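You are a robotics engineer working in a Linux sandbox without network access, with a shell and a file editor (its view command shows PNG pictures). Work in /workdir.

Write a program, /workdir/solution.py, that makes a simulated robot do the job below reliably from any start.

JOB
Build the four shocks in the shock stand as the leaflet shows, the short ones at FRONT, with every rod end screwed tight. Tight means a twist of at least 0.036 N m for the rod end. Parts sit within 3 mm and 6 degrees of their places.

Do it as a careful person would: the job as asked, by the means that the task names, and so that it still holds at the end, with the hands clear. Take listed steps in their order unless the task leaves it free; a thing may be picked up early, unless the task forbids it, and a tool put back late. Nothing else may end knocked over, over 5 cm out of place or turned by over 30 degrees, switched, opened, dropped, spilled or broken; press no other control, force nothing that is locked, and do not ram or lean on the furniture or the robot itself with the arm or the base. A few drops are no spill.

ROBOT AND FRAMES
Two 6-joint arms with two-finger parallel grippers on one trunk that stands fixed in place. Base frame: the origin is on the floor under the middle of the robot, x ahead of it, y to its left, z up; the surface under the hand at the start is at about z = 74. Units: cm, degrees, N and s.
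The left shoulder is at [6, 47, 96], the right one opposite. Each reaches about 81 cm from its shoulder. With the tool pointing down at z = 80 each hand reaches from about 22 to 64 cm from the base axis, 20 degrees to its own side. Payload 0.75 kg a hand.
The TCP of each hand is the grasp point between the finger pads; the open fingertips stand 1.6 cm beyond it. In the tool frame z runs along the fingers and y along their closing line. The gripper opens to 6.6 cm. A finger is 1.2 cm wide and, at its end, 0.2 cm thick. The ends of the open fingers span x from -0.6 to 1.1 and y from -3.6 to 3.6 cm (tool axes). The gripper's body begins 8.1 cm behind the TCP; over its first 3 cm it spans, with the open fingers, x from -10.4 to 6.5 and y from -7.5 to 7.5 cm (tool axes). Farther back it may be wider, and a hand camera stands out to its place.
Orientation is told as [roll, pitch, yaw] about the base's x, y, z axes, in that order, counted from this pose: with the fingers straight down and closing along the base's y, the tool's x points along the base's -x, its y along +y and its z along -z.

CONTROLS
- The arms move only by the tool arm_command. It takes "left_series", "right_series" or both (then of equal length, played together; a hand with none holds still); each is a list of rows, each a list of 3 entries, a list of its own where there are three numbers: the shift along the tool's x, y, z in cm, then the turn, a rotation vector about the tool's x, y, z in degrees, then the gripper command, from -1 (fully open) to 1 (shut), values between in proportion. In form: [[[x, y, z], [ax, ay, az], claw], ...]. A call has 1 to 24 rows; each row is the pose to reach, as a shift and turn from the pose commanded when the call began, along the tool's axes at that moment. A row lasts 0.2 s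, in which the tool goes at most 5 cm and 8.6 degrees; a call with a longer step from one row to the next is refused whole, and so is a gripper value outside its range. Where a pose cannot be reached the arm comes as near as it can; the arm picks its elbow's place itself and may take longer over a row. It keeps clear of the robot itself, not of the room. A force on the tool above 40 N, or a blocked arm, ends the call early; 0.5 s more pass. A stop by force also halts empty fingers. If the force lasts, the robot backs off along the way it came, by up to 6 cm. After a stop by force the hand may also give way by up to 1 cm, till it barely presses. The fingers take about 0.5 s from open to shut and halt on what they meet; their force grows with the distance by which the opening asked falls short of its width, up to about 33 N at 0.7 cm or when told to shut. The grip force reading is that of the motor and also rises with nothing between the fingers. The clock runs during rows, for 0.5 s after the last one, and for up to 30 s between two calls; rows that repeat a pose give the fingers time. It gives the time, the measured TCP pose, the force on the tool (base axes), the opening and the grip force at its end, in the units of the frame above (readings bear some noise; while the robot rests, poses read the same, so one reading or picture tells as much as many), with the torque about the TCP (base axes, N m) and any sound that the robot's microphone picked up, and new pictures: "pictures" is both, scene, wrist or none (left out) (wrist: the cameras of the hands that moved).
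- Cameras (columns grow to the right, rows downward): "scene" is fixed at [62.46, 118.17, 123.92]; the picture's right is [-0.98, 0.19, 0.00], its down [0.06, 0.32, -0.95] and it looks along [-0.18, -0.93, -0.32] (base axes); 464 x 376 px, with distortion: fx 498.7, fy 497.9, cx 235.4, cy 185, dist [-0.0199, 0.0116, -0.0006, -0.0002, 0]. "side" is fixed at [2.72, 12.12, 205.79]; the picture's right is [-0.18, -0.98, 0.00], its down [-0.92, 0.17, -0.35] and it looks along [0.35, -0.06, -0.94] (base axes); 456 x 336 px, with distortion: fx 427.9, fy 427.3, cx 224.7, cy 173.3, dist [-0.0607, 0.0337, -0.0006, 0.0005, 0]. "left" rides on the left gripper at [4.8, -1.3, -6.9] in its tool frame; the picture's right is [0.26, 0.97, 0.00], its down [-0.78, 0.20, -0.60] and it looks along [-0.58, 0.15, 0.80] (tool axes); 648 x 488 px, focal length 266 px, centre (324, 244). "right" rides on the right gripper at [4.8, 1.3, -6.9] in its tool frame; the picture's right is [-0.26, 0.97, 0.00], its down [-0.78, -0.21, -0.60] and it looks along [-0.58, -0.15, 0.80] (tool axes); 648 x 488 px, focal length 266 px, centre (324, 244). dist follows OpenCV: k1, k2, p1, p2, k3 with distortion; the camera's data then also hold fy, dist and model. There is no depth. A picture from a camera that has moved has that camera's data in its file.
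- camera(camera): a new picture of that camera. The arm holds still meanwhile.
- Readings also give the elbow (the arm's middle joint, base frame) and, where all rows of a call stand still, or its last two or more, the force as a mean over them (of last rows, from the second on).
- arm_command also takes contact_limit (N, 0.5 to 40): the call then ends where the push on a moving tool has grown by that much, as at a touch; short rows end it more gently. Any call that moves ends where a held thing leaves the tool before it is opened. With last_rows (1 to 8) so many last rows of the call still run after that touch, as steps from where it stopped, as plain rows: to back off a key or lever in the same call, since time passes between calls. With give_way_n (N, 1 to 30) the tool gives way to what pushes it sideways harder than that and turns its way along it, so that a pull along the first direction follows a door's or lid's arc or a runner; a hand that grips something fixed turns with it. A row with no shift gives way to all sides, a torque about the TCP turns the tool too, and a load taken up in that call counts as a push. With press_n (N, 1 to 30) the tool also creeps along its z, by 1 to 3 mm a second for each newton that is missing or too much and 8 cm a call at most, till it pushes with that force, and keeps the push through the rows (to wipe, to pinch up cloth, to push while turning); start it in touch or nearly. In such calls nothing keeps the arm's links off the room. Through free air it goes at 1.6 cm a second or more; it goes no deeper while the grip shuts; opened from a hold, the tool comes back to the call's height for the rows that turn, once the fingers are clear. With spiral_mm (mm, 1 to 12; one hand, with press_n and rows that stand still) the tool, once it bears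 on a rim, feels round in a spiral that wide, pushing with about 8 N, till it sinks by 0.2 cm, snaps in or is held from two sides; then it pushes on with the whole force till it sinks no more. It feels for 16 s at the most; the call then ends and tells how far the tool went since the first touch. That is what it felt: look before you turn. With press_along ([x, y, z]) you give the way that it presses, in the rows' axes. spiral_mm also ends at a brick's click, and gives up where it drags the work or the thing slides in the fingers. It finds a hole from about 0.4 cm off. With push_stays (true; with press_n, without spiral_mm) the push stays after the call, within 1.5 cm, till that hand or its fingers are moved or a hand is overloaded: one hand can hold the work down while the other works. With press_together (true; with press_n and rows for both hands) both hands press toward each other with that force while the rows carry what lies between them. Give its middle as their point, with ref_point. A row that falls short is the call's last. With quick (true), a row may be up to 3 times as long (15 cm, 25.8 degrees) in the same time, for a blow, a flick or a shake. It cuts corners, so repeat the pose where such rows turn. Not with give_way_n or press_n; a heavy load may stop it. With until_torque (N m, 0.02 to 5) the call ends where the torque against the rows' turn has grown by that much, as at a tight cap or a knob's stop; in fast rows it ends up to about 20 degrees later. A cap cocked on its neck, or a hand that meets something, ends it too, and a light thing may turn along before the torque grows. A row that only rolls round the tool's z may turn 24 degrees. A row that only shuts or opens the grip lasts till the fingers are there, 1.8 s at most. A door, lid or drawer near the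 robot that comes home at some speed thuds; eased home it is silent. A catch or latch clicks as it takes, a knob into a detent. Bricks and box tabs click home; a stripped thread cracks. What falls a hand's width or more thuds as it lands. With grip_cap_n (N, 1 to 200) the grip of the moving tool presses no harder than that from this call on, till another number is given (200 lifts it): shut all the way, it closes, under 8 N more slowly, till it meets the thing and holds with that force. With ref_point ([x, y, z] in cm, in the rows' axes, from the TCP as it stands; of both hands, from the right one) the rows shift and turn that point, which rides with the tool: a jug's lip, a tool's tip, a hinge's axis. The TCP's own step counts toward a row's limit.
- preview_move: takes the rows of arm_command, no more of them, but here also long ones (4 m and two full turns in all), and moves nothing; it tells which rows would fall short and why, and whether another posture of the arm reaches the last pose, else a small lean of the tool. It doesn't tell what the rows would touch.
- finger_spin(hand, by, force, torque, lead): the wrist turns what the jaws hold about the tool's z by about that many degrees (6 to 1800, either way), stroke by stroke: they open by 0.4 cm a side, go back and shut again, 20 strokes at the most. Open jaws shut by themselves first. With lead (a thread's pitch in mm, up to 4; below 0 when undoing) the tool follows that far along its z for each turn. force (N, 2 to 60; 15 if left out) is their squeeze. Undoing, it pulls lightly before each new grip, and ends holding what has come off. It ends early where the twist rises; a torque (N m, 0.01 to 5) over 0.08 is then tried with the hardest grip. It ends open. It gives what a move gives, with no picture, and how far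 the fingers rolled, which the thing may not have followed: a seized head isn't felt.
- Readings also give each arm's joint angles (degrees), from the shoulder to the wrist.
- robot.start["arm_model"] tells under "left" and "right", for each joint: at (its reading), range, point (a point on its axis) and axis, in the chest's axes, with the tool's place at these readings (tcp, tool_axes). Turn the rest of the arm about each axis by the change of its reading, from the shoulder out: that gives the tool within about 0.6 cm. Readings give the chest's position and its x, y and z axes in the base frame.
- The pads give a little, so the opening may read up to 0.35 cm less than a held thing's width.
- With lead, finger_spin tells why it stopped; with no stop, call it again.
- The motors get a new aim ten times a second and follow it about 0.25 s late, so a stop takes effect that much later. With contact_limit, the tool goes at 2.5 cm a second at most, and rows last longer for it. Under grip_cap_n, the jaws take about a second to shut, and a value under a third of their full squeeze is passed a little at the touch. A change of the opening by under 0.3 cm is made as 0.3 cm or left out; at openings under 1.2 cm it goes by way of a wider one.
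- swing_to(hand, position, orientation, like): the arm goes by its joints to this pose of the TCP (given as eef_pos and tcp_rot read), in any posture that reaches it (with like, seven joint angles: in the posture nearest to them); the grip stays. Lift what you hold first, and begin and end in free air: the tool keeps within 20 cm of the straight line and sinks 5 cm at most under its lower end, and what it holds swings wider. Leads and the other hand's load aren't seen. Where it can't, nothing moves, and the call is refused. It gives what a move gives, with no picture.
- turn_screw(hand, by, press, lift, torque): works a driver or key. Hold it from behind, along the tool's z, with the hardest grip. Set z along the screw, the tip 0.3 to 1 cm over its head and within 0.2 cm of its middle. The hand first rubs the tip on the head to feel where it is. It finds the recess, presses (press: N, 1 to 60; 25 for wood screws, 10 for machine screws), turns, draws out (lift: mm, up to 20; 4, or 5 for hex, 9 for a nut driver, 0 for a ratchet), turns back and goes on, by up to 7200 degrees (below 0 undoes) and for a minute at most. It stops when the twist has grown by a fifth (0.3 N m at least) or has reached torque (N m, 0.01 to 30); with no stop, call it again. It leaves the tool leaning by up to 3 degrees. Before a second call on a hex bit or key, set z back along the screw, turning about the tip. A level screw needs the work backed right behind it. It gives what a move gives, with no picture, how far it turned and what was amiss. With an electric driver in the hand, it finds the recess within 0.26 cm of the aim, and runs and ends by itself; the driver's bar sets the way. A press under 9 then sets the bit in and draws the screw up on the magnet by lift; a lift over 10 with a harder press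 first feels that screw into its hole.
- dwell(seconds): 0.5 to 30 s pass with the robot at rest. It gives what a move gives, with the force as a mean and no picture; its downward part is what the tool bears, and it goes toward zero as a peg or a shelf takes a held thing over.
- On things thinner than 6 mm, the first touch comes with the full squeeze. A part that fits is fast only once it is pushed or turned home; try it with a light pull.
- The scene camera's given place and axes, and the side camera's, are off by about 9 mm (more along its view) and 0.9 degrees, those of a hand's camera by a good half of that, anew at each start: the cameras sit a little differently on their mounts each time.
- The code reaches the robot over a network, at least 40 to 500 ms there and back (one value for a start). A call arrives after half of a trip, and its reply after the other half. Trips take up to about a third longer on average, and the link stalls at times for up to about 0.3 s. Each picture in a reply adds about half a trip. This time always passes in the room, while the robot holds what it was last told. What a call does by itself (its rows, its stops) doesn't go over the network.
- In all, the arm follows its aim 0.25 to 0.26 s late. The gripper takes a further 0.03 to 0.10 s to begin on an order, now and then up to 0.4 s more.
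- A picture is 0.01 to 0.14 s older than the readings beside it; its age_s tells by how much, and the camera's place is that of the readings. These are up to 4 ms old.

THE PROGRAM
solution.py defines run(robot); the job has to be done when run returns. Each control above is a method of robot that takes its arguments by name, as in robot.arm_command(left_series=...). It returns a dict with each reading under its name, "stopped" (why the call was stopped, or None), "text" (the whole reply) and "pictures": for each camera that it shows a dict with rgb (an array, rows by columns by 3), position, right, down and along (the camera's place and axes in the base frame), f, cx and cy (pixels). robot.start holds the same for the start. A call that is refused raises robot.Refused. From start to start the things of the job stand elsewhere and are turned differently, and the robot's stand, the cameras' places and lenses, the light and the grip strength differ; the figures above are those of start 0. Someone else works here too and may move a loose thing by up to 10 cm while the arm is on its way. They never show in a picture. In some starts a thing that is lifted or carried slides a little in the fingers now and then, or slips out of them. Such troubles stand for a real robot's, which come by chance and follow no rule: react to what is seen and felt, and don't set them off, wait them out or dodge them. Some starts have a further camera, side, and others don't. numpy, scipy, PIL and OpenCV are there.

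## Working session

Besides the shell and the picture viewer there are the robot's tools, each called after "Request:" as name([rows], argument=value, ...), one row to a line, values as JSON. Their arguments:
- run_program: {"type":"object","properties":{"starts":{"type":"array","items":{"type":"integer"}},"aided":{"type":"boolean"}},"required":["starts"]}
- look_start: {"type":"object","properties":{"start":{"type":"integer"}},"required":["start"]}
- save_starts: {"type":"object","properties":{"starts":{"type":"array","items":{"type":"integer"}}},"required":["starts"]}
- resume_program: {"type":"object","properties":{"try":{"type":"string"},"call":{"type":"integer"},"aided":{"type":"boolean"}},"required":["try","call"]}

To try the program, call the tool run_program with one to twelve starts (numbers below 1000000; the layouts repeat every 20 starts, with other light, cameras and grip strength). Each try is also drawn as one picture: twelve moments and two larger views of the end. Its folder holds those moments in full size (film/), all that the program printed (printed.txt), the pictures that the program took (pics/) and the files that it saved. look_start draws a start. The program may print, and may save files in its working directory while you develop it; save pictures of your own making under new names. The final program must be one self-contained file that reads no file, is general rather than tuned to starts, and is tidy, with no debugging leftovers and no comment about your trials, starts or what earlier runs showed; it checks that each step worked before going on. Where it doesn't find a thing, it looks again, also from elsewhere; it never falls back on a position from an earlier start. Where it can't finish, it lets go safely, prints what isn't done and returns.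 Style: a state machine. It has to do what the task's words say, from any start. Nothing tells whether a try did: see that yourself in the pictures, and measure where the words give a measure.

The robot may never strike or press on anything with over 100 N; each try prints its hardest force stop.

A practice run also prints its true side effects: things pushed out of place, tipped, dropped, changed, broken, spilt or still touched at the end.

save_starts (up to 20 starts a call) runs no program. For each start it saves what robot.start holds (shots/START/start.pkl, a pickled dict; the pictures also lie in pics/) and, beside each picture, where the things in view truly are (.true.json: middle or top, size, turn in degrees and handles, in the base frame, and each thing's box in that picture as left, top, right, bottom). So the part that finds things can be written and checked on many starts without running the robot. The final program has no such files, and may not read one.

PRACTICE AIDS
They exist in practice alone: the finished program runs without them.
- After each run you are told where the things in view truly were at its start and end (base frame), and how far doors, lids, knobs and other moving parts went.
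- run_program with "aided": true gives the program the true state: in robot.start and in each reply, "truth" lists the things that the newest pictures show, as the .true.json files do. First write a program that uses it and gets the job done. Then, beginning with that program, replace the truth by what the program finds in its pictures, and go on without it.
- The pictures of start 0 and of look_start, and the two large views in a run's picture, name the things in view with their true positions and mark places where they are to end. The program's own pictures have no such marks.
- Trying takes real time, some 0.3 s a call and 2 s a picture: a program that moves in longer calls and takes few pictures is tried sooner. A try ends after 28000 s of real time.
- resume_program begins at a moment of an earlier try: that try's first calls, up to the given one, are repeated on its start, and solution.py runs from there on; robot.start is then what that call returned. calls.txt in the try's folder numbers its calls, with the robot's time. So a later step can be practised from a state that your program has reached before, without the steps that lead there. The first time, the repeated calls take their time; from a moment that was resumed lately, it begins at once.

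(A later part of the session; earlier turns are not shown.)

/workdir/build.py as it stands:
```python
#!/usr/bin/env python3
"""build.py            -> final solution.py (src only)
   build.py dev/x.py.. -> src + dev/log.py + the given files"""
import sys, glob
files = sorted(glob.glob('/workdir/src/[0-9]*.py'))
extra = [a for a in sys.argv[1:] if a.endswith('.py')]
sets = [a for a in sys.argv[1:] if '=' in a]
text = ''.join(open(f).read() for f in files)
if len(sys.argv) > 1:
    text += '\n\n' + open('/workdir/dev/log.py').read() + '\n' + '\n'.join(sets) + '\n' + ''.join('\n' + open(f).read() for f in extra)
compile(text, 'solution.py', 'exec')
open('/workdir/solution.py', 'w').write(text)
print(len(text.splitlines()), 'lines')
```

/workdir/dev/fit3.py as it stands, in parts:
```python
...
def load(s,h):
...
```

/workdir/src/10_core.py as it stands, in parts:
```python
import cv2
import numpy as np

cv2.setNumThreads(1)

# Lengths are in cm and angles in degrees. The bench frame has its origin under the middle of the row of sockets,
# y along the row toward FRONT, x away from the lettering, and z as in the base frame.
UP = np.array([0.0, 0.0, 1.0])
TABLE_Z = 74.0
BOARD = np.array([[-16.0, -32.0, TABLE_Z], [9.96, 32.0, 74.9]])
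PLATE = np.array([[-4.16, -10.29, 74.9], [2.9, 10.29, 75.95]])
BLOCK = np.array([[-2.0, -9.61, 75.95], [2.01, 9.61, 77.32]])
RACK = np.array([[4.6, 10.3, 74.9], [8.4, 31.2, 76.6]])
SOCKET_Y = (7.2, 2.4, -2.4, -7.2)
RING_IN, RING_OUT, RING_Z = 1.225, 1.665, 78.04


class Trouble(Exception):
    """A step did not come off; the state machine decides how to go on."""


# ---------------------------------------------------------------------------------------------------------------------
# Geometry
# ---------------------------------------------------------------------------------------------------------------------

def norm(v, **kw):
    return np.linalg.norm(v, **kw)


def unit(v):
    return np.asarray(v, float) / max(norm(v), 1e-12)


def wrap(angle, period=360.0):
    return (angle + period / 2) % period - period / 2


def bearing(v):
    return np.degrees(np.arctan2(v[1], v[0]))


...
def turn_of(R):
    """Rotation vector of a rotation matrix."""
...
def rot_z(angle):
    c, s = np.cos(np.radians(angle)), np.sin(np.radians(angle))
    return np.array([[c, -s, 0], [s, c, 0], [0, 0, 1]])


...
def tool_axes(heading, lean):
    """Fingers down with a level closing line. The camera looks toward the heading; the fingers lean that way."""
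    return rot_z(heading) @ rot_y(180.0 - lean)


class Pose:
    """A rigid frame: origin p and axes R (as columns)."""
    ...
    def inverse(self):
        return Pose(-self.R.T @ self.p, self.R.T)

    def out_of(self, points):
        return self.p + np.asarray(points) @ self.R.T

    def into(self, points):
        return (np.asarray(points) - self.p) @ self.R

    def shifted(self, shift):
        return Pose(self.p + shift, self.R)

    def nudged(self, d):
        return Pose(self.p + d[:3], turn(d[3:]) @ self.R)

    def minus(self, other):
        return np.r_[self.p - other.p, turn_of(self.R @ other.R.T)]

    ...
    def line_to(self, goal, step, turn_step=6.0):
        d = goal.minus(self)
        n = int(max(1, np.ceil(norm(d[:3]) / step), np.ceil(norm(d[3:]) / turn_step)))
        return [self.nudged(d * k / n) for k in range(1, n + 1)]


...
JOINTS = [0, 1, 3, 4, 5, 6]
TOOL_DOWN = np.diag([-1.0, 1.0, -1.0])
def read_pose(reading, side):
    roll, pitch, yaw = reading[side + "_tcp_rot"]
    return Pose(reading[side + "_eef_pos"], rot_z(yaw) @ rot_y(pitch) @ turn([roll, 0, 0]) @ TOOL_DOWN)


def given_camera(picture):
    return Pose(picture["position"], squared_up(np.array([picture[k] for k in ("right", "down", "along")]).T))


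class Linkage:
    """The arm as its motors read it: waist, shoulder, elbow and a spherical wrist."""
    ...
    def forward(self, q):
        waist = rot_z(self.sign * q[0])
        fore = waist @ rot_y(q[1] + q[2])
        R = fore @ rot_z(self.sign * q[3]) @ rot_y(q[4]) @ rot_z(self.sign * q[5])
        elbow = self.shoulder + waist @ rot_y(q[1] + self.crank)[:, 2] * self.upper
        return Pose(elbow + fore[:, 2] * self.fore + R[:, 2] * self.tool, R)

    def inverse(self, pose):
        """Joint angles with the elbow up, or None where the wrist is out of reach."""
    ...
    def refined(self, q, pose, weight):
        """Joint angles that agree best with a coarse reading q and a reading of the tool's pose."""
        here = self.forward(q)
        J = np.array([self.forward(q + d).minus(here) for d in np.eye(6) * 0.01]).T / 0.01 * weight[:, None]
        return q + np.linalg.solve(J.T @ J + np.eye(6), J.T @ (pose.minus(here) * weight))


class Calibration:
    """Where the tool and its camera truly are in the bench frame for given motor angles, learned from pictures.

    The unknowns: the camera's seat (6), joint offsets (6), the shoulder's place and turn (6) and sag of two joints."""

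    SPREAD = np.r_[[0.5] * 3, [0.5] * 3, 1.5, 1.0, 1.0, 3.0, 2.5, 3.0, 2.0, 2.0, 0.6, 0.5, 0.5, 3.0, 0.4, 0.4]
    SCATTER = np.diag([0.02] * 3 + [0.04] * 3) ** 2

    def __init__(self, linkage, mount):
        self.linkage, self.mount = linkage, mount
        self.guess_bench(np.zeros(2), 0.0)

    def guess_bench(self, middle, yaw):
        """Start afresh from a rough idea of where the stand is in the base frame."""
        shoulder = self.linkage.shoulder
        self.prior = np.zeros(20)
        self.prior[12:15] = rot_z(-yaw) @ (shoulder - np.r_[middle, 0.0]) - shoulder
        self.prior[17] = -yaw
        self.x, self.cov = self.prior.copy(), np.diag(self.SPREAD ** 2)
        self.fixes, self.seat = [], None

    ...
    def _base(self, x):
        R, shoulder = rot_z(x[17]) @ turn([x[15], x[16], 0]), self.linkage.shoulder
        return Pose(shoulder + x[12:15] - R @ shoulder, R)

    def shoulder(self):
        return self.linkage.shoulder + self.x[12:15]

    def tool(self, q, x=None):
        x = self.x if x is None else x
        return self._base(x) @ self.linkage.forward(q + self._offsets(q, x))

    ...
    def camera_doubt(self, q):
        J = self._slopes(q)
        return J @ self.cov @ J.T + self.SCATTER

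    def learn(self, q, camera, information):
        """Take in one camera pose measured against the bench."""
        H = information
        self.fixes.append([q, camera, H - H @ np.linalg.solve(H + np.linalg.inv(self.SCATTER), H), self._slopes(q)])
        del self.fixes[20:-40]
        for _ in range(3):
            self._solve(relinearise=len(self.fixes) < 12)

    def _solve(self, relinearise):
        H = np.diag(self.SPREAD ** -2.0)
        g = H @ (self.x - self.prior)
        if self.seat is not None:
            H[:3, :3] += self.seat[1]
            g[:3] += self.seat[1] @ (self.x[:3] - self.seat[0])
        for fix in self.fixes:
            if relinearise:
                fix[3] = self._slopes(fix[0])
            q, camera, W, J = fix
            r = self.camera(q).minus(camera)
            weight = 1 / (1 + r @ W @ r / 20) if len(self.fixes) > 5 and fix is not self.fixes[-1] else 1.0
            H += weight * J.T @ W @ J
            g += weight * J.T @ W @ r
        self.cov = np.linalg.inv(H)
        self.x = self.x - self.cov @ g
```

```bash
cd /workdir; mkdir -p old; cp -r src old/src_v0; python3 - <<'E'
s=open('src/10_core.py').read()
head=s[:s.index('class Trouble')]
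new='''import cv2
import numpy as np
from scipy.spatial import ConvexHull

cv2.setNumThreads(1)

# Lengths are in cm and angles in degrees. The bench frame has its origin under the middle of the row of sockets,
# y along the row toward FRONT, x away from the lettering, and z as in the base frame.
UP = np.array([0.0, 0.0, 1.0])
TABLE_Z = 74.0
BOARD = np.array([[-16.0, -32.0, TABLE_Z], [9.96, 32.0, 74.9]])
PLATE = np.array([[-4.16, -10.29, 74.9], [2.9, 10.29, 75.95]])
BLOCK = np.array([[-2.0, -9.61, 75.95], [2.01, 9.61, 77.32]])
RACK = np.array([[4.7, 10.55, 74.9], [8.3, 30.95, 76.55]])
RACK_HOLES = [np.array([6.5, 12.5 + 5.5 * k, 75.25]) for k in range(4)]
SOCKET_Y = (7.2, 2.4, -2.4, -7.2)
RING_IN, RING_OUT, RING_Z = 1.225, 1.665, 78.04


'''
s=s.replace(head,new)
s=s.replace('''

# ---------------------------------------------------------------------------------------------------------------------
# Arm kinematics''','''

def box(low, high):
    return np.array([[x, y, z] for x in (low[0], high[0]) for y in (low[1], high[1]) for z in (low[2], high[2])], float)


def lathe(profile, sides=24):
    """Points on the circles of a body of revolution about z, given as (z, radius) pairs."""
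    t = np.arange(sides) * 2 * np.pi / sides
    return np.vstack([np.c_[r * np.cos(t), r * np.sin(t), np.full(sides, z)] for z, r in profile])


def prism(low, high, radius):
    return lathe([(low, radius * 1.05), (high, radius * 1.05)], 8)


def along_lines(corners, step):
    """Points along a chain of corners."""
    return np.vstack([np.linspace(a, b, int(norm(b - a) / step) + 2) for a, b in zip(corners, corners[1:])])


class Solids:
    """Convex bodies, each with its corners and its faces (outward normal, offset)."""

    FACES = 10

    def __init__(self, corners=(), faces=None):
        self.corners = list(corners)
        if faces is None:
            faces = [np.resize(np.unique(ConvexHull(c).equations.round(5), axis=0), (self.FACES, 4)) for c in corners]
        self.faces = np.reshape(faces, (-1, self.FACES, 4))

    def __add__(self, other):
        return Solids(self.corners + other.corners, np.vstack([self.faces, other.faces]))

    def placed(self, pose):
        normals = self.faces[..., :3] @ pose.R.T
        offsets = self.faces[..., 3:] - normals @ pose.p[:, None]
        return Solids([pose.out_of(c) for c in self.corners], np.concatenate([normals, offsets], 2))

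    def _heights(self, points):
        faces = self.faces.transpose(1, 0, 2).astype(np.float32)
        return faces[..., :3] @ np.asarray(points, np.float32).T + faces[..., 3:]

    def gap(self, points):
        """A lower bound of the distance to the nearest of the points; negative if one lies inside."""
        return float(self._heights(points).max(0).min(initial=50.0))

    def hide(self, points, eye, grow):
        """For each body, which of the points it hides from the eye."""
        a, b = self._heights(points) - grow, self._heights(eye[None]) - grow
        t = a / np.where(a == b, 1e-9, a - b)
        enter, leave = np.where(a > 0, np.where(b > 0, 2, t), 0).max(0), np.where(b > 0, t, 1).min(0)
        return enter < leave


def ground_at(point):
    """Height of the level surface under a point."""
    for low, high in (BLOCK, PLATE, RACK, BOARD):
        if (low[:2] < point[:2]).all() and (point[:2] < high[:2]).all():
            return high[2]
    return TABLE_Z


STAND = Solids([box(*PLATE), box(*BLOCK), box(*RACK)]
               + [prism(BLOCK[1, 2], RING_Z, RING_OUT) + [0, y, 0] for y in SOCKET_Y])


# ---------------------------------------------------------------------------------------------------------------------
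# Arm kinematics''')
s=s.replace('''    SPREAD = np.r_[[0.5] * 3, [0.5] * 3,''','''    SPREAD = np.r_[0.6, 0.4, 0.8, [0.5] * 3,''')
s=s.replace("self.fixes, self.seat = [], None","self.fixes = []")
s=s.replace('''        if self.seat is not None:
            H[:3, :3] += self.seat[1]
            g[:3] += self.seat[1] @ (self.x[:3] - self.seat[0])
''','')
open('src/10_core.py','w').write(s)
E
cat > src/20_hand.py <<'E'


# ---------------------------------------------------------------------------------------------------------------------
# Moving a hand
# ---------------------------------------------------------------------------------------------------------------------

FULL_OPENING = 6.6
# A finger's cross sections in the tool's frame: z, from x, to x, thickness outward from the pad.
FINGER = [(1.55, -0.3, 0.9, 0.2), (-4.0, -2.1, 2.7, 2.4), (-5.0, -2.1, 3.5, 2.9), (-8.0, -2.1, 2.7, 2.9)]
PAD_END = np.array([[FINGER[0][1], 0, FINGER[0][0]], [FINGER[0][2], 0, FINGER[0][0]]])
# The finger rail, the body, the camera's bracket and housing, and the wrist.
GRIPPER = [box((-1.7, -7.5, -10.5), (2.7, 7.5, -7.7)), box((-3.9, -2.6, -17.0), (2.7, 2.6, -8.1)),
           box((-10.6, -2.3, -14.0), (-3.9, 2.3, -8.5)), box((-4.0, -4.0, -26.0), (4.0, 4.0, -17.0))]
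PARKED = np.array([10.0, -5.0, 100.0, 0.0, 85.0, 0.0])


class Gripper:
    """The room that a gripper takes up, in the tool's frame."""

    def __init__(self, lens):
        self.body = Solids(GRIPPER + [box([2.7, lens[1] - 1.2, -10.0], [6.75, lens[1] + 1.4, -6.9])])
        sections = [np.array([[a, 0, z], [b, 0, z], [b, w, z], [a, w, z]]) for z, a, b, w in FINGER]
        edges = np.vstack([along_lines(np.array(sections)[:, k], 0.7) for k in range(4)])
        self.sides = [(way, Solids([np.vstack(sections[:2]) * [1, way, 1], np.vstack(sections[1:]) * [1, way, 1]]),
                       edges * [1, way, 1]) for way in (-1, 1)]

    def fingers(self, opening):
        return sum((solids.placed(Pose([0, way * opening / 2, 0], np.eye(3))) for way, solids, _ in self.sides), Solids())

    def solids(self, opening):
        return self.body + self.fingers(opening)

    def points(self, opening):
        return np.vstack(self.body.corners + [edges + [0, way * opening / 2, 0] for way, _, edges in self.sides])


class Hand:
    """One arm, driven through joint angles so that the friction of each joint can be allowed for."""

    def __init__(self, robot, side):
        start = robot.start
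        self.robot, self.side = robot, side
        self.linkage = Linkage(start["arm_model"][side], start["chest position"])
        self.take_reading(start)
        self.aim, self.aim_known = self.linkage.forward(self.q), False
        self.calibration = Calibration(self.linkage, self.aim.inverse() @ given_camera(start["pictures"][side]))
        self.gripper = Gripper(self.calibration.mount.p)
        self.claw = -1.0
        self.drag = np.array([0.3, 0.75, 0.3, 0.2, 0.2, 0.3])
        self.bias = np.array([0.0, 0.6, 0.45, 0.0, 0.0, 0.0])
        self.gain = np.ones(3, np.float32)
        self.parked = False

    def take_reading(self, reply):
        coarse = np.array(reply[self.side + "_joint angles"])[JOINTS]
        self.q = self.linkage.refined(coarse, read_pose(reply, self.side), np.array([4.0] * 3 + [1.0] * 3))
        self.opening = reply[self.side + "_opening"]
        self.reply = reply

    def pose(self):
        return self.calibration.tool(self.q)

    def azimuth(self, point):
        return bearing(point - self.calibration.shoulder())

    def slack(self, pose):
        """Degrees by which the joints stay inside their comfortable ranges at a pose; negative if they do not."""
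        q = self.calibration.joints(pose)
        if q is None:
            return -90.0
        limits = self.linkage.limits
        inside = np.minimum(q - limits[:, 0], limits[:, 1] - q) - [4, 2.5, 4, 4, 4, 4]
        return min(inside.min(), (q[2] - self.linkage.crank - 26) / 2, q[4] - 14, 110 - abs(q[3]))

    def joints(self, pose):
        q = self.calibration.joints(pose)
        if q is None:
            raise Trouble("a pose is out of the %s arm's reach" % self.side)
        return q

    def send(self, rows, **options):
        """One call with rows of commanded poses. Returns why it stopped, if it did."""
        back = self.aim.inverse()
        series = [[d.p.tolist(), turn_of(d.R).tolist(), float(self.claw)] for d in (back @ row for row in rows)]
        self.take_reading(self.robot.arm_command(**{self.side + "_series": series}, **options))
        self.aim, self.parked = rows[-1], False
        if self.reply["stopped"]:
            self.aim, self.aim_known = self.linkage.forward(self.q), False
        return self.reply["stopped"]

    def command(self, aims, **options):
        """Go through motor angles, with rows put in between where a step is too long."""
        rows, last = [], self.aim
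        for q in aims:
            goal = self.linkage.forward(q)
            rows += last.line_to(goal, 4.8, 8.4)
            last = goal
        for k in range(0, len(rows), 24):
            if self.send(rows[k:k + 24], **options):
                break
        return self.reply["stopped"]

    def regain_aim(self):
        """Command the present pose absolutely, where the commanded pose is in doubt. Only in free air."""
        if self.aim_known:
            return
        q = self.q - self.bias
        pose = self.linkage.forward(q)
        R = pose.R @ TOOL_DOWN
        angles = [bearing([R[2, 2], R[2, 1]]), -np.degrees(np.arcsin(R[2, 0])), bearing(R[:2, 0])]
        try:
            reply = self.robot.swing_to(hand=self.side, position=pose.p.tolist(),
                                        orientation=[float(a) for a in angles], like=np.insert(q, 2, 0.0).tolist())
        except self.robot.Refused:
            return
        self.take_reading(reply)
        self.aim, self.aim_known = pose, not reply["stopped"]

    def follow_joints(self, path, free=True, **options):
        """Go through motor angles, leading each joint by its friction. In free air the friction is learned too."""
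        aims, last, way = [], self.q, np.zeros(6)
        for q in path:
            way = np.clip(way + (q - last) / 0.06, -1, 1)
            aims.append(q - self.bias + way * self.drag)
            last = q
        stopped = self.command(aims + [aims[-1], last - self.bias], **options)
        if stopped and "until_torque" not in options:
            raise Trouble("the %s arm stopped: %s" % (self.side, stopped))
        if free and np.abs(self.q - last).max() > 1.5:
            self.aim_known = False
        elif free:
            miss = np.clip(self.q - last, -0.5, 0.5)
            self.bias += 0.15 * miss * np.abs(way)
            self.drag = np.clip(self.drag - 0.1 * miss * way, 0.1, 1.2)
        return stopped

    def follow(self, poses, **options):
        return self.follow_joints([self.joints(pose) for pose in poses], **options)

    def straight(self, goal, step=1.5, **options):
        return self.follow(self.pose().line_to(goal, step), **options)

    def joint_path(self, start, goal):
        """Joint angles from start to goal, slow at both ends."""
        d = self.linkage.forward(goal).minus(self.linkage.forward(start))
        rows = max(np.abs((goal - start) / [4, 4, 6, 7, 7, 8]).max(), norm(d[:3]) / 4.0, norm(d[3:]) / 7.5)
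        t = np.linspace(0, 1, int(np.ceil(rows * 1.2)) + 2)[1:]
        return [start + (goal - start) * (0.6 * k + 0.4 * k * k * (3 - 2 * k)) for k in t]

    def creep(self, goal, point, rows=1, **options):
        """Bring a point of the tool to where it is at the goal pose. Waist and elbow are the coarsest joints
        sideways, so they stay put where a small tilt of the tool makes up for them."""
        def at(q):
            pose = self.calibration.tool(q)
            return Pose(pose.out_of(point), pose.R)

        here, fine, weight = at(self.q), np.eye(6)[[1, 3, 4, 5]], np.array([50.0] * 3 + [1.0] * 3)
        J = np.array([at(self.q + 0.01 * d).minus(here) for d in fine]).T / 0.01
        wanted = Pose(goal.out_of(point), goal.R).minus(here)
        step = np.linalg.lstsq(J * weight[:, None], wanted * weight, rcond=None)[0]
        q = self.q + step @ fine if norm((J @ step - wanted)[3:]) < 1.5 else self.joints(goal)
        self.follow_joints(list(np.linspace(self.q, q, rows + 1)[1:]), **options)

    def settle(self, goal, point, sideways=0.06, upright=0.15, tries=5):
        """Creep until the readings put a point of the tool where it is at the goal pose."""
        for _ in range(tries):
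            here = self.pose()
            miss = goal.out_of(point) - here.out_of(point)
            if norm(miss[:2]) < sideways and abs(miss[2]) < upright and norm(goal.minus(here)[3:]) < 2.0:
                return
            self.creep(goal, point)

    def want_opening(self, opening):
        self.claw = float(np.clip(1 - 2 * opening / FULL_OPENING, -1, 1))

    def set_opening(self, opening):
        self.want_opening(opening)
        return self.send([self.aim])
E
cat > src/30_view.py <<'E'


# ---------------------------------------------------------------------------------------------------------------------
# Pictures, and the camera's pose from the edges of the board and the stand
# ---------------------------------------------------------------------------------------------------------------------

WOOD = np.array([170.0, 144.0, 106.0], np.float32)
# Colour weights whose sum drops from the inside to the outside of an edge: board, plate, block, socket ring.
EDGE_COLOURS = np.array([[1, 0, -1], [-1, 0, 1], [-1, 1, 0], [0, 0.7, 0.5]], np.float32)
EDGE_SCATTER = np.array([0.8, 0.8, 0.7, 1.0])
# Each body of the stand hides the edges of a lower kind than its rank.
STAND_RANK = np.array([1, 2, 4, 3, 3, 3, 3])


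def bench_edges(eye, cover):
    """Points on the bench's outlines that are seen from the eye, with tangent, outward direction and kind."""
    found = []
    for kind, (ends, step) in enumerate(((BOARD, 1.0), (PLATE, 0.4), (BLOCK, 0.4))):
        for a in range(3):
            b, c = (a + 1) % 3, (a + 2) % 3
            for i, j in ((0, 0), (0, 1), (1, 0), (1, 1)):
                on_outline = ((eye[b] > ends[i, b]) == bool(i)) != ((eye[c] > ends[j, c]) == bool(j))
                striped = ends is PLATE and (a, i, j) == (1, 0, 0)
                if on_outline and not striped:
                    n = max(1, int((ends[1, a] - ends[0, a]) / step))
                    e = np.zeros((n, 10))
                    e[:, a] = ends[0, a] + (np.arange(n) + 0.5) / n * (ends[1, a] - ends[0, a])
                    e[:, [b, c, 3 + a, 6 + b, 6 + c, 9]] = ends[i, b], ends[j, c], 1, 2 * i - 1, 2 * j - 1, kind
                    found.append(e)
    out = lathe([(0.0, 1.0)])
    for y in SOCKET_Y:
        for radius, way in ((RING_IN, -1), (RING_OUT, 1)):
            found.append(np.c_[out * radius + [0, y, RING_Z], np.cross(UP, out), out * way, np.full(len(out), 3)])
    e = np.vstack(found)
    P, kind = e[:, :3], e[:, 9].astype(int)
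    seen = ~((STAND.hide(P, eye, 0.12) & (kind < STAND_RANK[:, None])).any(0) | cover.hide(P, eye, 0.2).any(0))
    return P[seen], e[seen, 3:6], e[seen, 6:9], kind[seen]


class View:
    """One picture of a hand's camera, with the camera's pose in the bench frame."""

    def __init__(self, hand, picture, others=Solids()):
        calibration = hand.calibration
        self.hand, self.others = hand, others
        self.rgb, self.gain = picture["rgb"], hand.gain
        self.size = np.array(self.rgb.shape[1::-1])
        self.f, self.centre = picture["f"], np.array([picture["cx"], picture["cy"]]) - 0.5
        read = given_camera(picture) @ calibration.mount.inverse()
        self.q = hand.linkage.refined(hand.q, read, np.array([50.0] * 3 + [100.0] * 3))
        self.camera = calibration.camera(self.q)
        grow = 0.1 + min(0.3, 2 * np.sqrt(calibration.cov[:3, :3].trace() / 3))
        self.fingers = self.mask_of(hand.gripper.fingers(hand.opening), grow, calibration.lens())
        self.located = False

    def project(self, points, camera=None):
        X = (camera or self.camera).into(points)
        return X[..., :2] / np.maximum(X[..., 2:], 0.3) * self.f + self.centre

    def depth(self, points):
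        return self.camera.into(points)[..., 2]

    def at_height(self, pixels, z):
        d = (np.asarray(pixels, float) - self.centre) / self.f
        d = np.concatenate([d, np.ones(d.shape[:-1] + (1,))], -1) @ self.camera.R.T
        return self.camera.p + d * ((z - self.camera.p[2]) / np.minimum(d[..., 2:], -1e-3))

    def shows(self, points, camera=None):
        """Which points lie in the picture and beside the fingers."""
        pixels = self.project(points, camera)
        ok = ((pixels > 4) & (pixels < self.size - 5)).all(1) & ((camera or self.camera).into(points)[:, 2] > 2)
        cell = np.rint(pixels[ok]).astype(int)
        ok[ok] = ~self.fingers[cell[:, 1], cell[:, 0]]
        return ok

    def mask_of(self, solids, grow, camera=None):
        mask, margin = np.zeros(self.rgb.shape[:2], np.uint8), np.vstack([np.eye(3), -np.eye(3)]) * grow
        for corners in solids.corners:
            if ((camera or self.camera).into(corners)[:, 2] > 1).any():
                pixels = self.project((corners[:, None] + margin).reshape(-1, 3), camera)
                cv2.fillConvexPoly(mask, cv2.convexHull(np.clip(pixels * 8, -1e5, 1e5).astype(np.int32)), 1, shift=3)
        return mask > 0

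    def sample(self, pixels):
        grid = np.asarray(pixels, np.float32)
        return self.gain * cv2.remap(self.rgb, grid[..., 0], grid[..., 1], cv2.INTER_LINEAR,
                                     borderMode=cv2.BORDER_REPLICATE)

    def profiles(self, pixels, normals, reach, aside):
        """Colours in half-pixel steps along each normal, on parallel lines that lie aside by the given pixels."""
        line = pixels[:, None] + np.arange(-reach - 3, reach + 3.01, 0.5)[:, None] * normals[:, None]
        return np.array([self.sample(line + d * normals[:, None, ::-1] * [-1, 1]) for d in aside])

    def pull(self, points, normals, camera):
        """How far each point's image moves along its normal for a shift of the point in the bench frame."""
        X = camera.into(points)
        return np.c_[normals, -(normals * X[:, :2]).sum(1) / X[:, 2]] * self.f / X[:, 2:] @ camera.R.T

    def _match_bench(self, camera, edges, reach):
        P, along, out, kind = edges
        uv = self.project(P, camera)
        normal = (self.project(P + 0.01 * along, camera) - uv)[:, ::-1] * [-1, 1]
        length = norm(normal, axis=1)
        normal *= (np.sign((normal * (self.project(P + 0.01 * out, camera) - uv)).sum(1)) / (length + 1e-12))[:, None]
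        ok = (length > 0.015) & self.shows(P, camera) & ((kind < 3) | (reach <= 4))
        P, uv, normal, kind = P[ok], uv[ok], normal[ok], kind[ok]
        if len(P) < 12:
            return None
        profile = self.profiles(uv, normal, reach, (-1, 0, 1)).mean(0)
        level = (profile * EDGE_COLOURS[kind][:, None]).sum(2)
        offset, ok = strongest_edges(profile, (level[:, :-4] - level[:, 4:]) / 7.0, reach)
        return (P[ok], (uv + offset[:, None] * normal)[ok], normal[ok], kind[ok], len(P)) if ok.sum() >= 12 else None

    def _track(self, camera, edges, reaches, expected, stiffness):
        for reach in reaches:
            match = self._match_bench(camera, edges, reach)
            if match is None:
                return None
            P, uv, normal, kind, sought = match
            for width in reach / np.array([2.0, 3.0, 4.0, 4.0]):
                r = ((self.project(P, camera) - uv) * normal).sum(1)
                pull = self.pull(P, normal, camera)
                J = np.c_[-pull, np.radians(np.cross(pull, P - camera.p))]
                w = 1 / (1 + (r / width) ** 2) ** 2 / np.maximum(EDGE_SCATTER[kind], width) ** 2
                H, g = (J.T * w) @ J, (J.T * w) @ r
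                step = -np.linalg.solve(H + stiffness, g + stiffness @ camera.minus(expected))
                camera, g = camera.nudged(step), g + H @ step
        good = int((np.abs(r) < 0.7).sum())
        return good, good / sought, camera, H, g

    def locate(self, cover):
        """Fix the camera's pose on the bench and teach the calibration. Returns whether the bench was made out."""
        calibration, expected = self.hand.calibration, self.camera
        doubt = calibration.camera_doubt(self.q)
        blur = self.f * (np.sqrt(doubt[:3, :3].trace()) / 25 + np.radians(np.sqrt(doubt[3:, 3:].trace())))
        reaches = [r for r in (20, 12, 6) if r < 4 * blur] + [3, 2]
        starts, scale = [expected], np.array([0.04] * 3 + [0.017] * 3)
        if blur > 4:
            size, way = np.linalg.eigh(doubt * np.outer(scale, scale))
            starts += [expected.nudged(s * way[:, k] * np.sqrt(size[k]) / scale) for k in (3, 4, 5) for s in (-1.2, 1.2)]
        edges = bench_edges(expected.p, cover + self.others)
        tracks = [self._track(start, edges, reaches, expected, np.linalg.inv(doubt)) for start in starts]
        good, share, camera, H, g = max((t for t in tracks if t), key=lambda t: t[0], default=[0] * 5)
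        self.quality = good, share
        if good >= (100 if blur > 4 else 25) and share >= (0.5 if blur > 4 else 0.35):
            self.camera, self.located = camera, True
            calibration.learn(self.q, camera.nudged(-np.linalg.solve(H + np.diag([4.0] * 3 + [1.0] * 3), g)), H)
            self._balance()
        return self.located

    def _balance(self):
        """Scale the colours so that the board has its usual ones."""
        P = np.array([[x, y, BOARD[1, 2]] for x in np.arange(-15, 9.5) for y in np.arange(-31, 31.5)])
        P = P[self.shows(P) & ~(STAND + self.others).hide(P, self.camera.p, 1.0).any(0)]
        if len(P) > 60:
            colours = self.sample(self.project(P)[None])[0] / self.gain
            level = colours.sum(1, keepdims=True) + 1
            gain = WOOD / np.median(colours / level, 0) / np.percentile(level, 60)
            self.gain = self.hand.gain = gain.astype(np.float32)

    def rough_stand(self):
        """Middle and yaw of the teal block in this view's present frame, or None unless all of it shows."""
        r, g, b = np.moveaxis(cv2.GaussianBlur(self.rgb.astype(np.float32), (0, 0), 1.0), 2, 0)
        wood = (r > 1.2 * b) & (r > 1.05 * g) & (r < 1.5 * g) & (r > 60)
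        teal = cv2.morphologyEx(((g > 1.45 * r + 4) & (b > 1.3 * r)).astype(np.uint8), cv2.MORPH_CLOSE, np.ones((3, 3)))
        count, labels, stats, _ = cv2.connectedComponentsWithStats(teal)
        for k in 1 + np.argsort(-stats[1:count, cv2.CC_STAT_AREA])[:6]:
            blob = (labels == k).astype(np.uint8)
            around = cv2.dilate(blob, np.ones((41, 41))) > blob
            pixels = np.argwhere(blob)[:, ::-1]
            if len(pixels) < 300 or wood[around].mean() < 0.25:
                continue
            middle, sides, angle = cv2.minAreaRect(self.at_height(pixels, BLOCK[1, 2])[:, :2].astype(np.float32))
            if 16.5 < max(sides) < 24 and 3 < min(sides) < 7.5:
                return np.array(middle), wrap(angle + (90 if sides[0] > sides[1] else 0), 180)
        return None


def strongest_edges(profile, strength, reach):
    """In each colour profile, the offset of the strongest edge near its middle, and whether there is one.

    The strength is that of the change over two pixels; 1 is the least that counts."""
    s, n = np.arange(-reach - 2, reach + 2.01, 0.5), np.arange(len(profile))
    best = np.where(np.abs(s) <= reach, strength * (1 - 0.5 * (s / (reach + 1)) ** 2), -1e9).argmax(1)
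    near = profile[n[:, None], best[:, None] + np.arange(-2, 7)]
    jump = near[:, :1] - near[:, -1:]
    share = ((near - near[:, -1:]) * jump).sum(2) / ((jump ** 2).sum(2) + 1e-6)
    offset = s[best] - 1.75 + 0.5 * share[:, 1:-1].sum(1)
    return offset, (strength[n, best] > 1) & (np.abs(s[best]) < reach) & (np.abs(offset - s[best]) < 1)
E
cat > dev/log.py <<'E'
# ---- development harness ----
import pickle, traceback, time, sys, os, io
np.set_printoptions(precision=2, suppress=True, linewidth=220)
FILES = {}
class Proxy:
    def __init__(s, robot):
        s._r = robot; s.start = robot.start; s.Refused = robot.Refused; s.n = 0; s.truth = robot.start.get('truth'); s.keep = []
        s.f = open('log.pkl', 'wb'); s.txt = open('log.txt', 'w'); s.t = robot.start.get('t', 0); s._put('start', {}, robot.start)
    def _put(s, name, kw, rep):
        if isinstance(rep, dict):
            s.t = rep.get('t', s.t); s.truth = rep.get('truth') or s.truth
            for c, p in (rep.get('pictures') or {}).items():
                if c in ('left', 'right'):
                    os.makedirs('p', exist_ok=True); f = 'p/%04d_%s.png' % (s.n, c); cv2.imwrite(f, p['rgb'][:, :, ::-1], [cv2.IMWRITE_PNG_COMPRESSION, 1])
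                    FILES[id(p['rgb'])] = f; s.keep.append(p['rgb'])
            rep = dict(rep); rep['pictures'] = {c: {k: v for k, v in p.items() if k != 'rgb'} for c, p in (rep.get('pictures') or {}).items()}
        pickle.dump((s.n, name, kw, rep), s.f); s.f.flush()
    def __getattr__(s, name):
        f = getattr(s._r, name)
        def call(**kw):
            s.n += 1
            try: rep = f(**kw)
            except s.Refused as e:
                s._put(name, kw, str(e)); say('REFUSED', name, e); raise
            s._put(name, kw, rep)
            if rep.get('stopped'): say('stopped:', rep['stopped'])
            return rep
        return call
BOT = None
def say(*a):
    if BOT: print('[%d %.0f]' % (BOT.n, BOT.t), *a, file=BOT.txt, flush=True)
    else: print(*a)
class _P(pickle.Pickler):
    def persistent_id(s, o):
        if o is BOT: return 'robot'
        if isinstance(o, np.ndarray):
            if id(o) in FILES: return 'file:' + FILES[id(o)]
            if o.dtype == bool and o.shape == (488, 648): return ('mask', cv2.imencode('.png', o.astype(np.uint8))[1].tobytes())
        if type(o).__name__ == 'Kind': return 'kind:' + o.name
    def reducer_override(s, o):
        if isinstance(o, type) and globals().get(o.__name__) is o and o.__module__ == Proxy.__module__: return (eval, ('CLASS:' + o.__name__,))
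        return NotImplemented
class _U(pickle.Unpickler):
    def persistent_load(s, i):
        if i == 'robot': return BOT
        if i[0] == 'mask': return cv2.imdecode(np.frombuffer(i[1], np.uint8), 0) > 0
        if i.startswith('kind:'): return [k for k in KINDS if k.name == i[5:]][0]
        f = os.path.join(s.folder, i[5:]); im = cv2.imread(f)[:, :, ::-1].copy(); FILES[id(im)] = f; KEEP.append(im); return im
    def find_class(s, m, n):
        if n == 'eval': return lambda t: globals()[t[6:]]
        return super().find_class(m, n)
KEEP = []
def checkpoint(obj, name):
    os.makedirs('ck', exist_ok=True)
    with open('ck/%04d_%s.pkl' % (BOT.n, name), 'wb') as f: _P(f).dump((BOT.n, obj))
def restore(path):
    u = _U(open(path, 'rb')); u.folder = os.path.dirname(os.path.dirname(os.path.abspath(path))); n, obj = u.load()
    if BOT: BOT.n = n
    return obj
def run(robot):
    global BOT
    BOT = Proxy(robot); t0 = time.time()
    try: experiment(BOT)
    except Exception:
        say(traceback.format_exc()); print(traceback.format_exc()[-600:])
    say('end; real %.0f s, cpu %.0f s' % (time.time() - t0, time.process_time()))
E
cat > dev/x6.py <<'E'
def look_pose(h, target, R, dist, pixel=(324, 110)):
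    lens = h.calibration.lens(); d = unit(lens.R @ np.array([(pixel[0] - 324) / 266, (pixel[1] - 244) / 266, 1]))
    return Pose(np.asarray(target) - R @ (lens.p + d * dist), R)
def experiment(robot):
    L, R = Hand(robot, 'left'), Hand(robot, 'right'); views = []
    cover = Solids([prism(75, 84, 1.3) + np.r_[p[:2], 0] for p in RACK_HOLES])
    def go(h, q): h.regain_aim(); h.follow_joints(h.joint_path(h.q, q)); say('go', h.side, h.q - q, h.bias, h.drag)
    def view(h, pic=None):
        v = View(h, pic or robot.camera(camera=h.side)['pictures'][h.side]); e = v.camera
        v.locate(cover); say('view', h.side, v.located, v.quality, v.camera.minus(e)); views.append(v); return v
    go(L, PARKED)
    pic = robot.start['pictures']['right']
    for T in ([45, -10, 76], [45, 10, 76], [45, -30, 76], None):
        o = View(R, pic).rough_stand(); say('rough', o)
        if o:
            R.calibration.guess_bench(*o)
            if view(R, pic).located: break
            R.calibration.guess_bench(np.zeros(2), 0)
        go(R, R.joints(look_pose(R, T, tool_axes(R.azimuth(T) - 20, 15), 36))); pic = robot.camera(camera='right')['pictures']['right']
    for h in (R, L):
        if h is L:
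            b = R.calibration._base(R.calibration.x).inverse(); L.calibration.guess_bench(b.p[:2], bearing(b.R[:, 0]))
        w = 1 if h is L else -1
        for x, y, lean, head, roll, dist in [(-2, 0, 10, 0, 0, 32), (-4, 8, 0, 0, 50, 30), (-2, 0, 35, -25, 0, 32), (-6, 4, 15, 0, -60, 29), (-2, 0, 30, 30, 20, 30), (-4, 12, 10, 0, 110, 28), (0, 22, 10, 0, 0, 32), (-2, 32, 5, 0, -30, 30)]:
            T = np.array([x, y * w, 76.]); a = h.azimuth(T)
            for more in range(0, 50, 4):
                Rm = tool_axes(a + head * w, lean + more) @ rot_z(roll * w); P = look_pose(h, T, Rm, dist)
                if P.p[2] < 95: P = look_pose(h, T, Rm, dist + (95 - P.p[2]) * 1.3)
                if h.slack(P) > 0: break
            else: say('skip'); continue
            go(h, h.joints(P)); view(h)
        say(h.side, 'x', h.calibration.x, '\n sd', np.sqrt(np.diag(h.calibration.cov)))
        if h is R: go(h, PARKED)
    checkpoint((L, R, views), 'survey')
    # fine positioning statistics
    rng = np.random.default_rng(1); h = L
    T = np.array([0, 7.2, 92.])
    for lean in range(0, 60, 5):
        P = Pose(T, tool_axes(h.azimuth(T), lean))
        if h.slack(P) > 2: break
    go(h, h.joints(P)); pt = np.array([0, 0, 1.5])
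    for k in range(3):
        G = P.shifted(rng.normal(size=3) * [2, 2, .5]); 
        if h.slack(G) < 0: G = P
        h.straight(G); out = [G.out_of(pt) - h.pose().out_of(pt)]
        for i in range(3): h.creep(G, pt); out.append(G.out_of(pt) - h.pose().out_of(pt))
        G = G.shifted([0, 0, -1.0]); h.creep(G, pt, rows=3); out.append(G.out_of(pt) - h.pose().out_of(pt))
        say('fine', lean, *out, G.minus(h.pose())[3:])
E
python3 build.py dev/x6.py; df -h /workdir | tail -1
```

```text
815 lines
/dev/vda        252G  1.8G   80G   3% /
```

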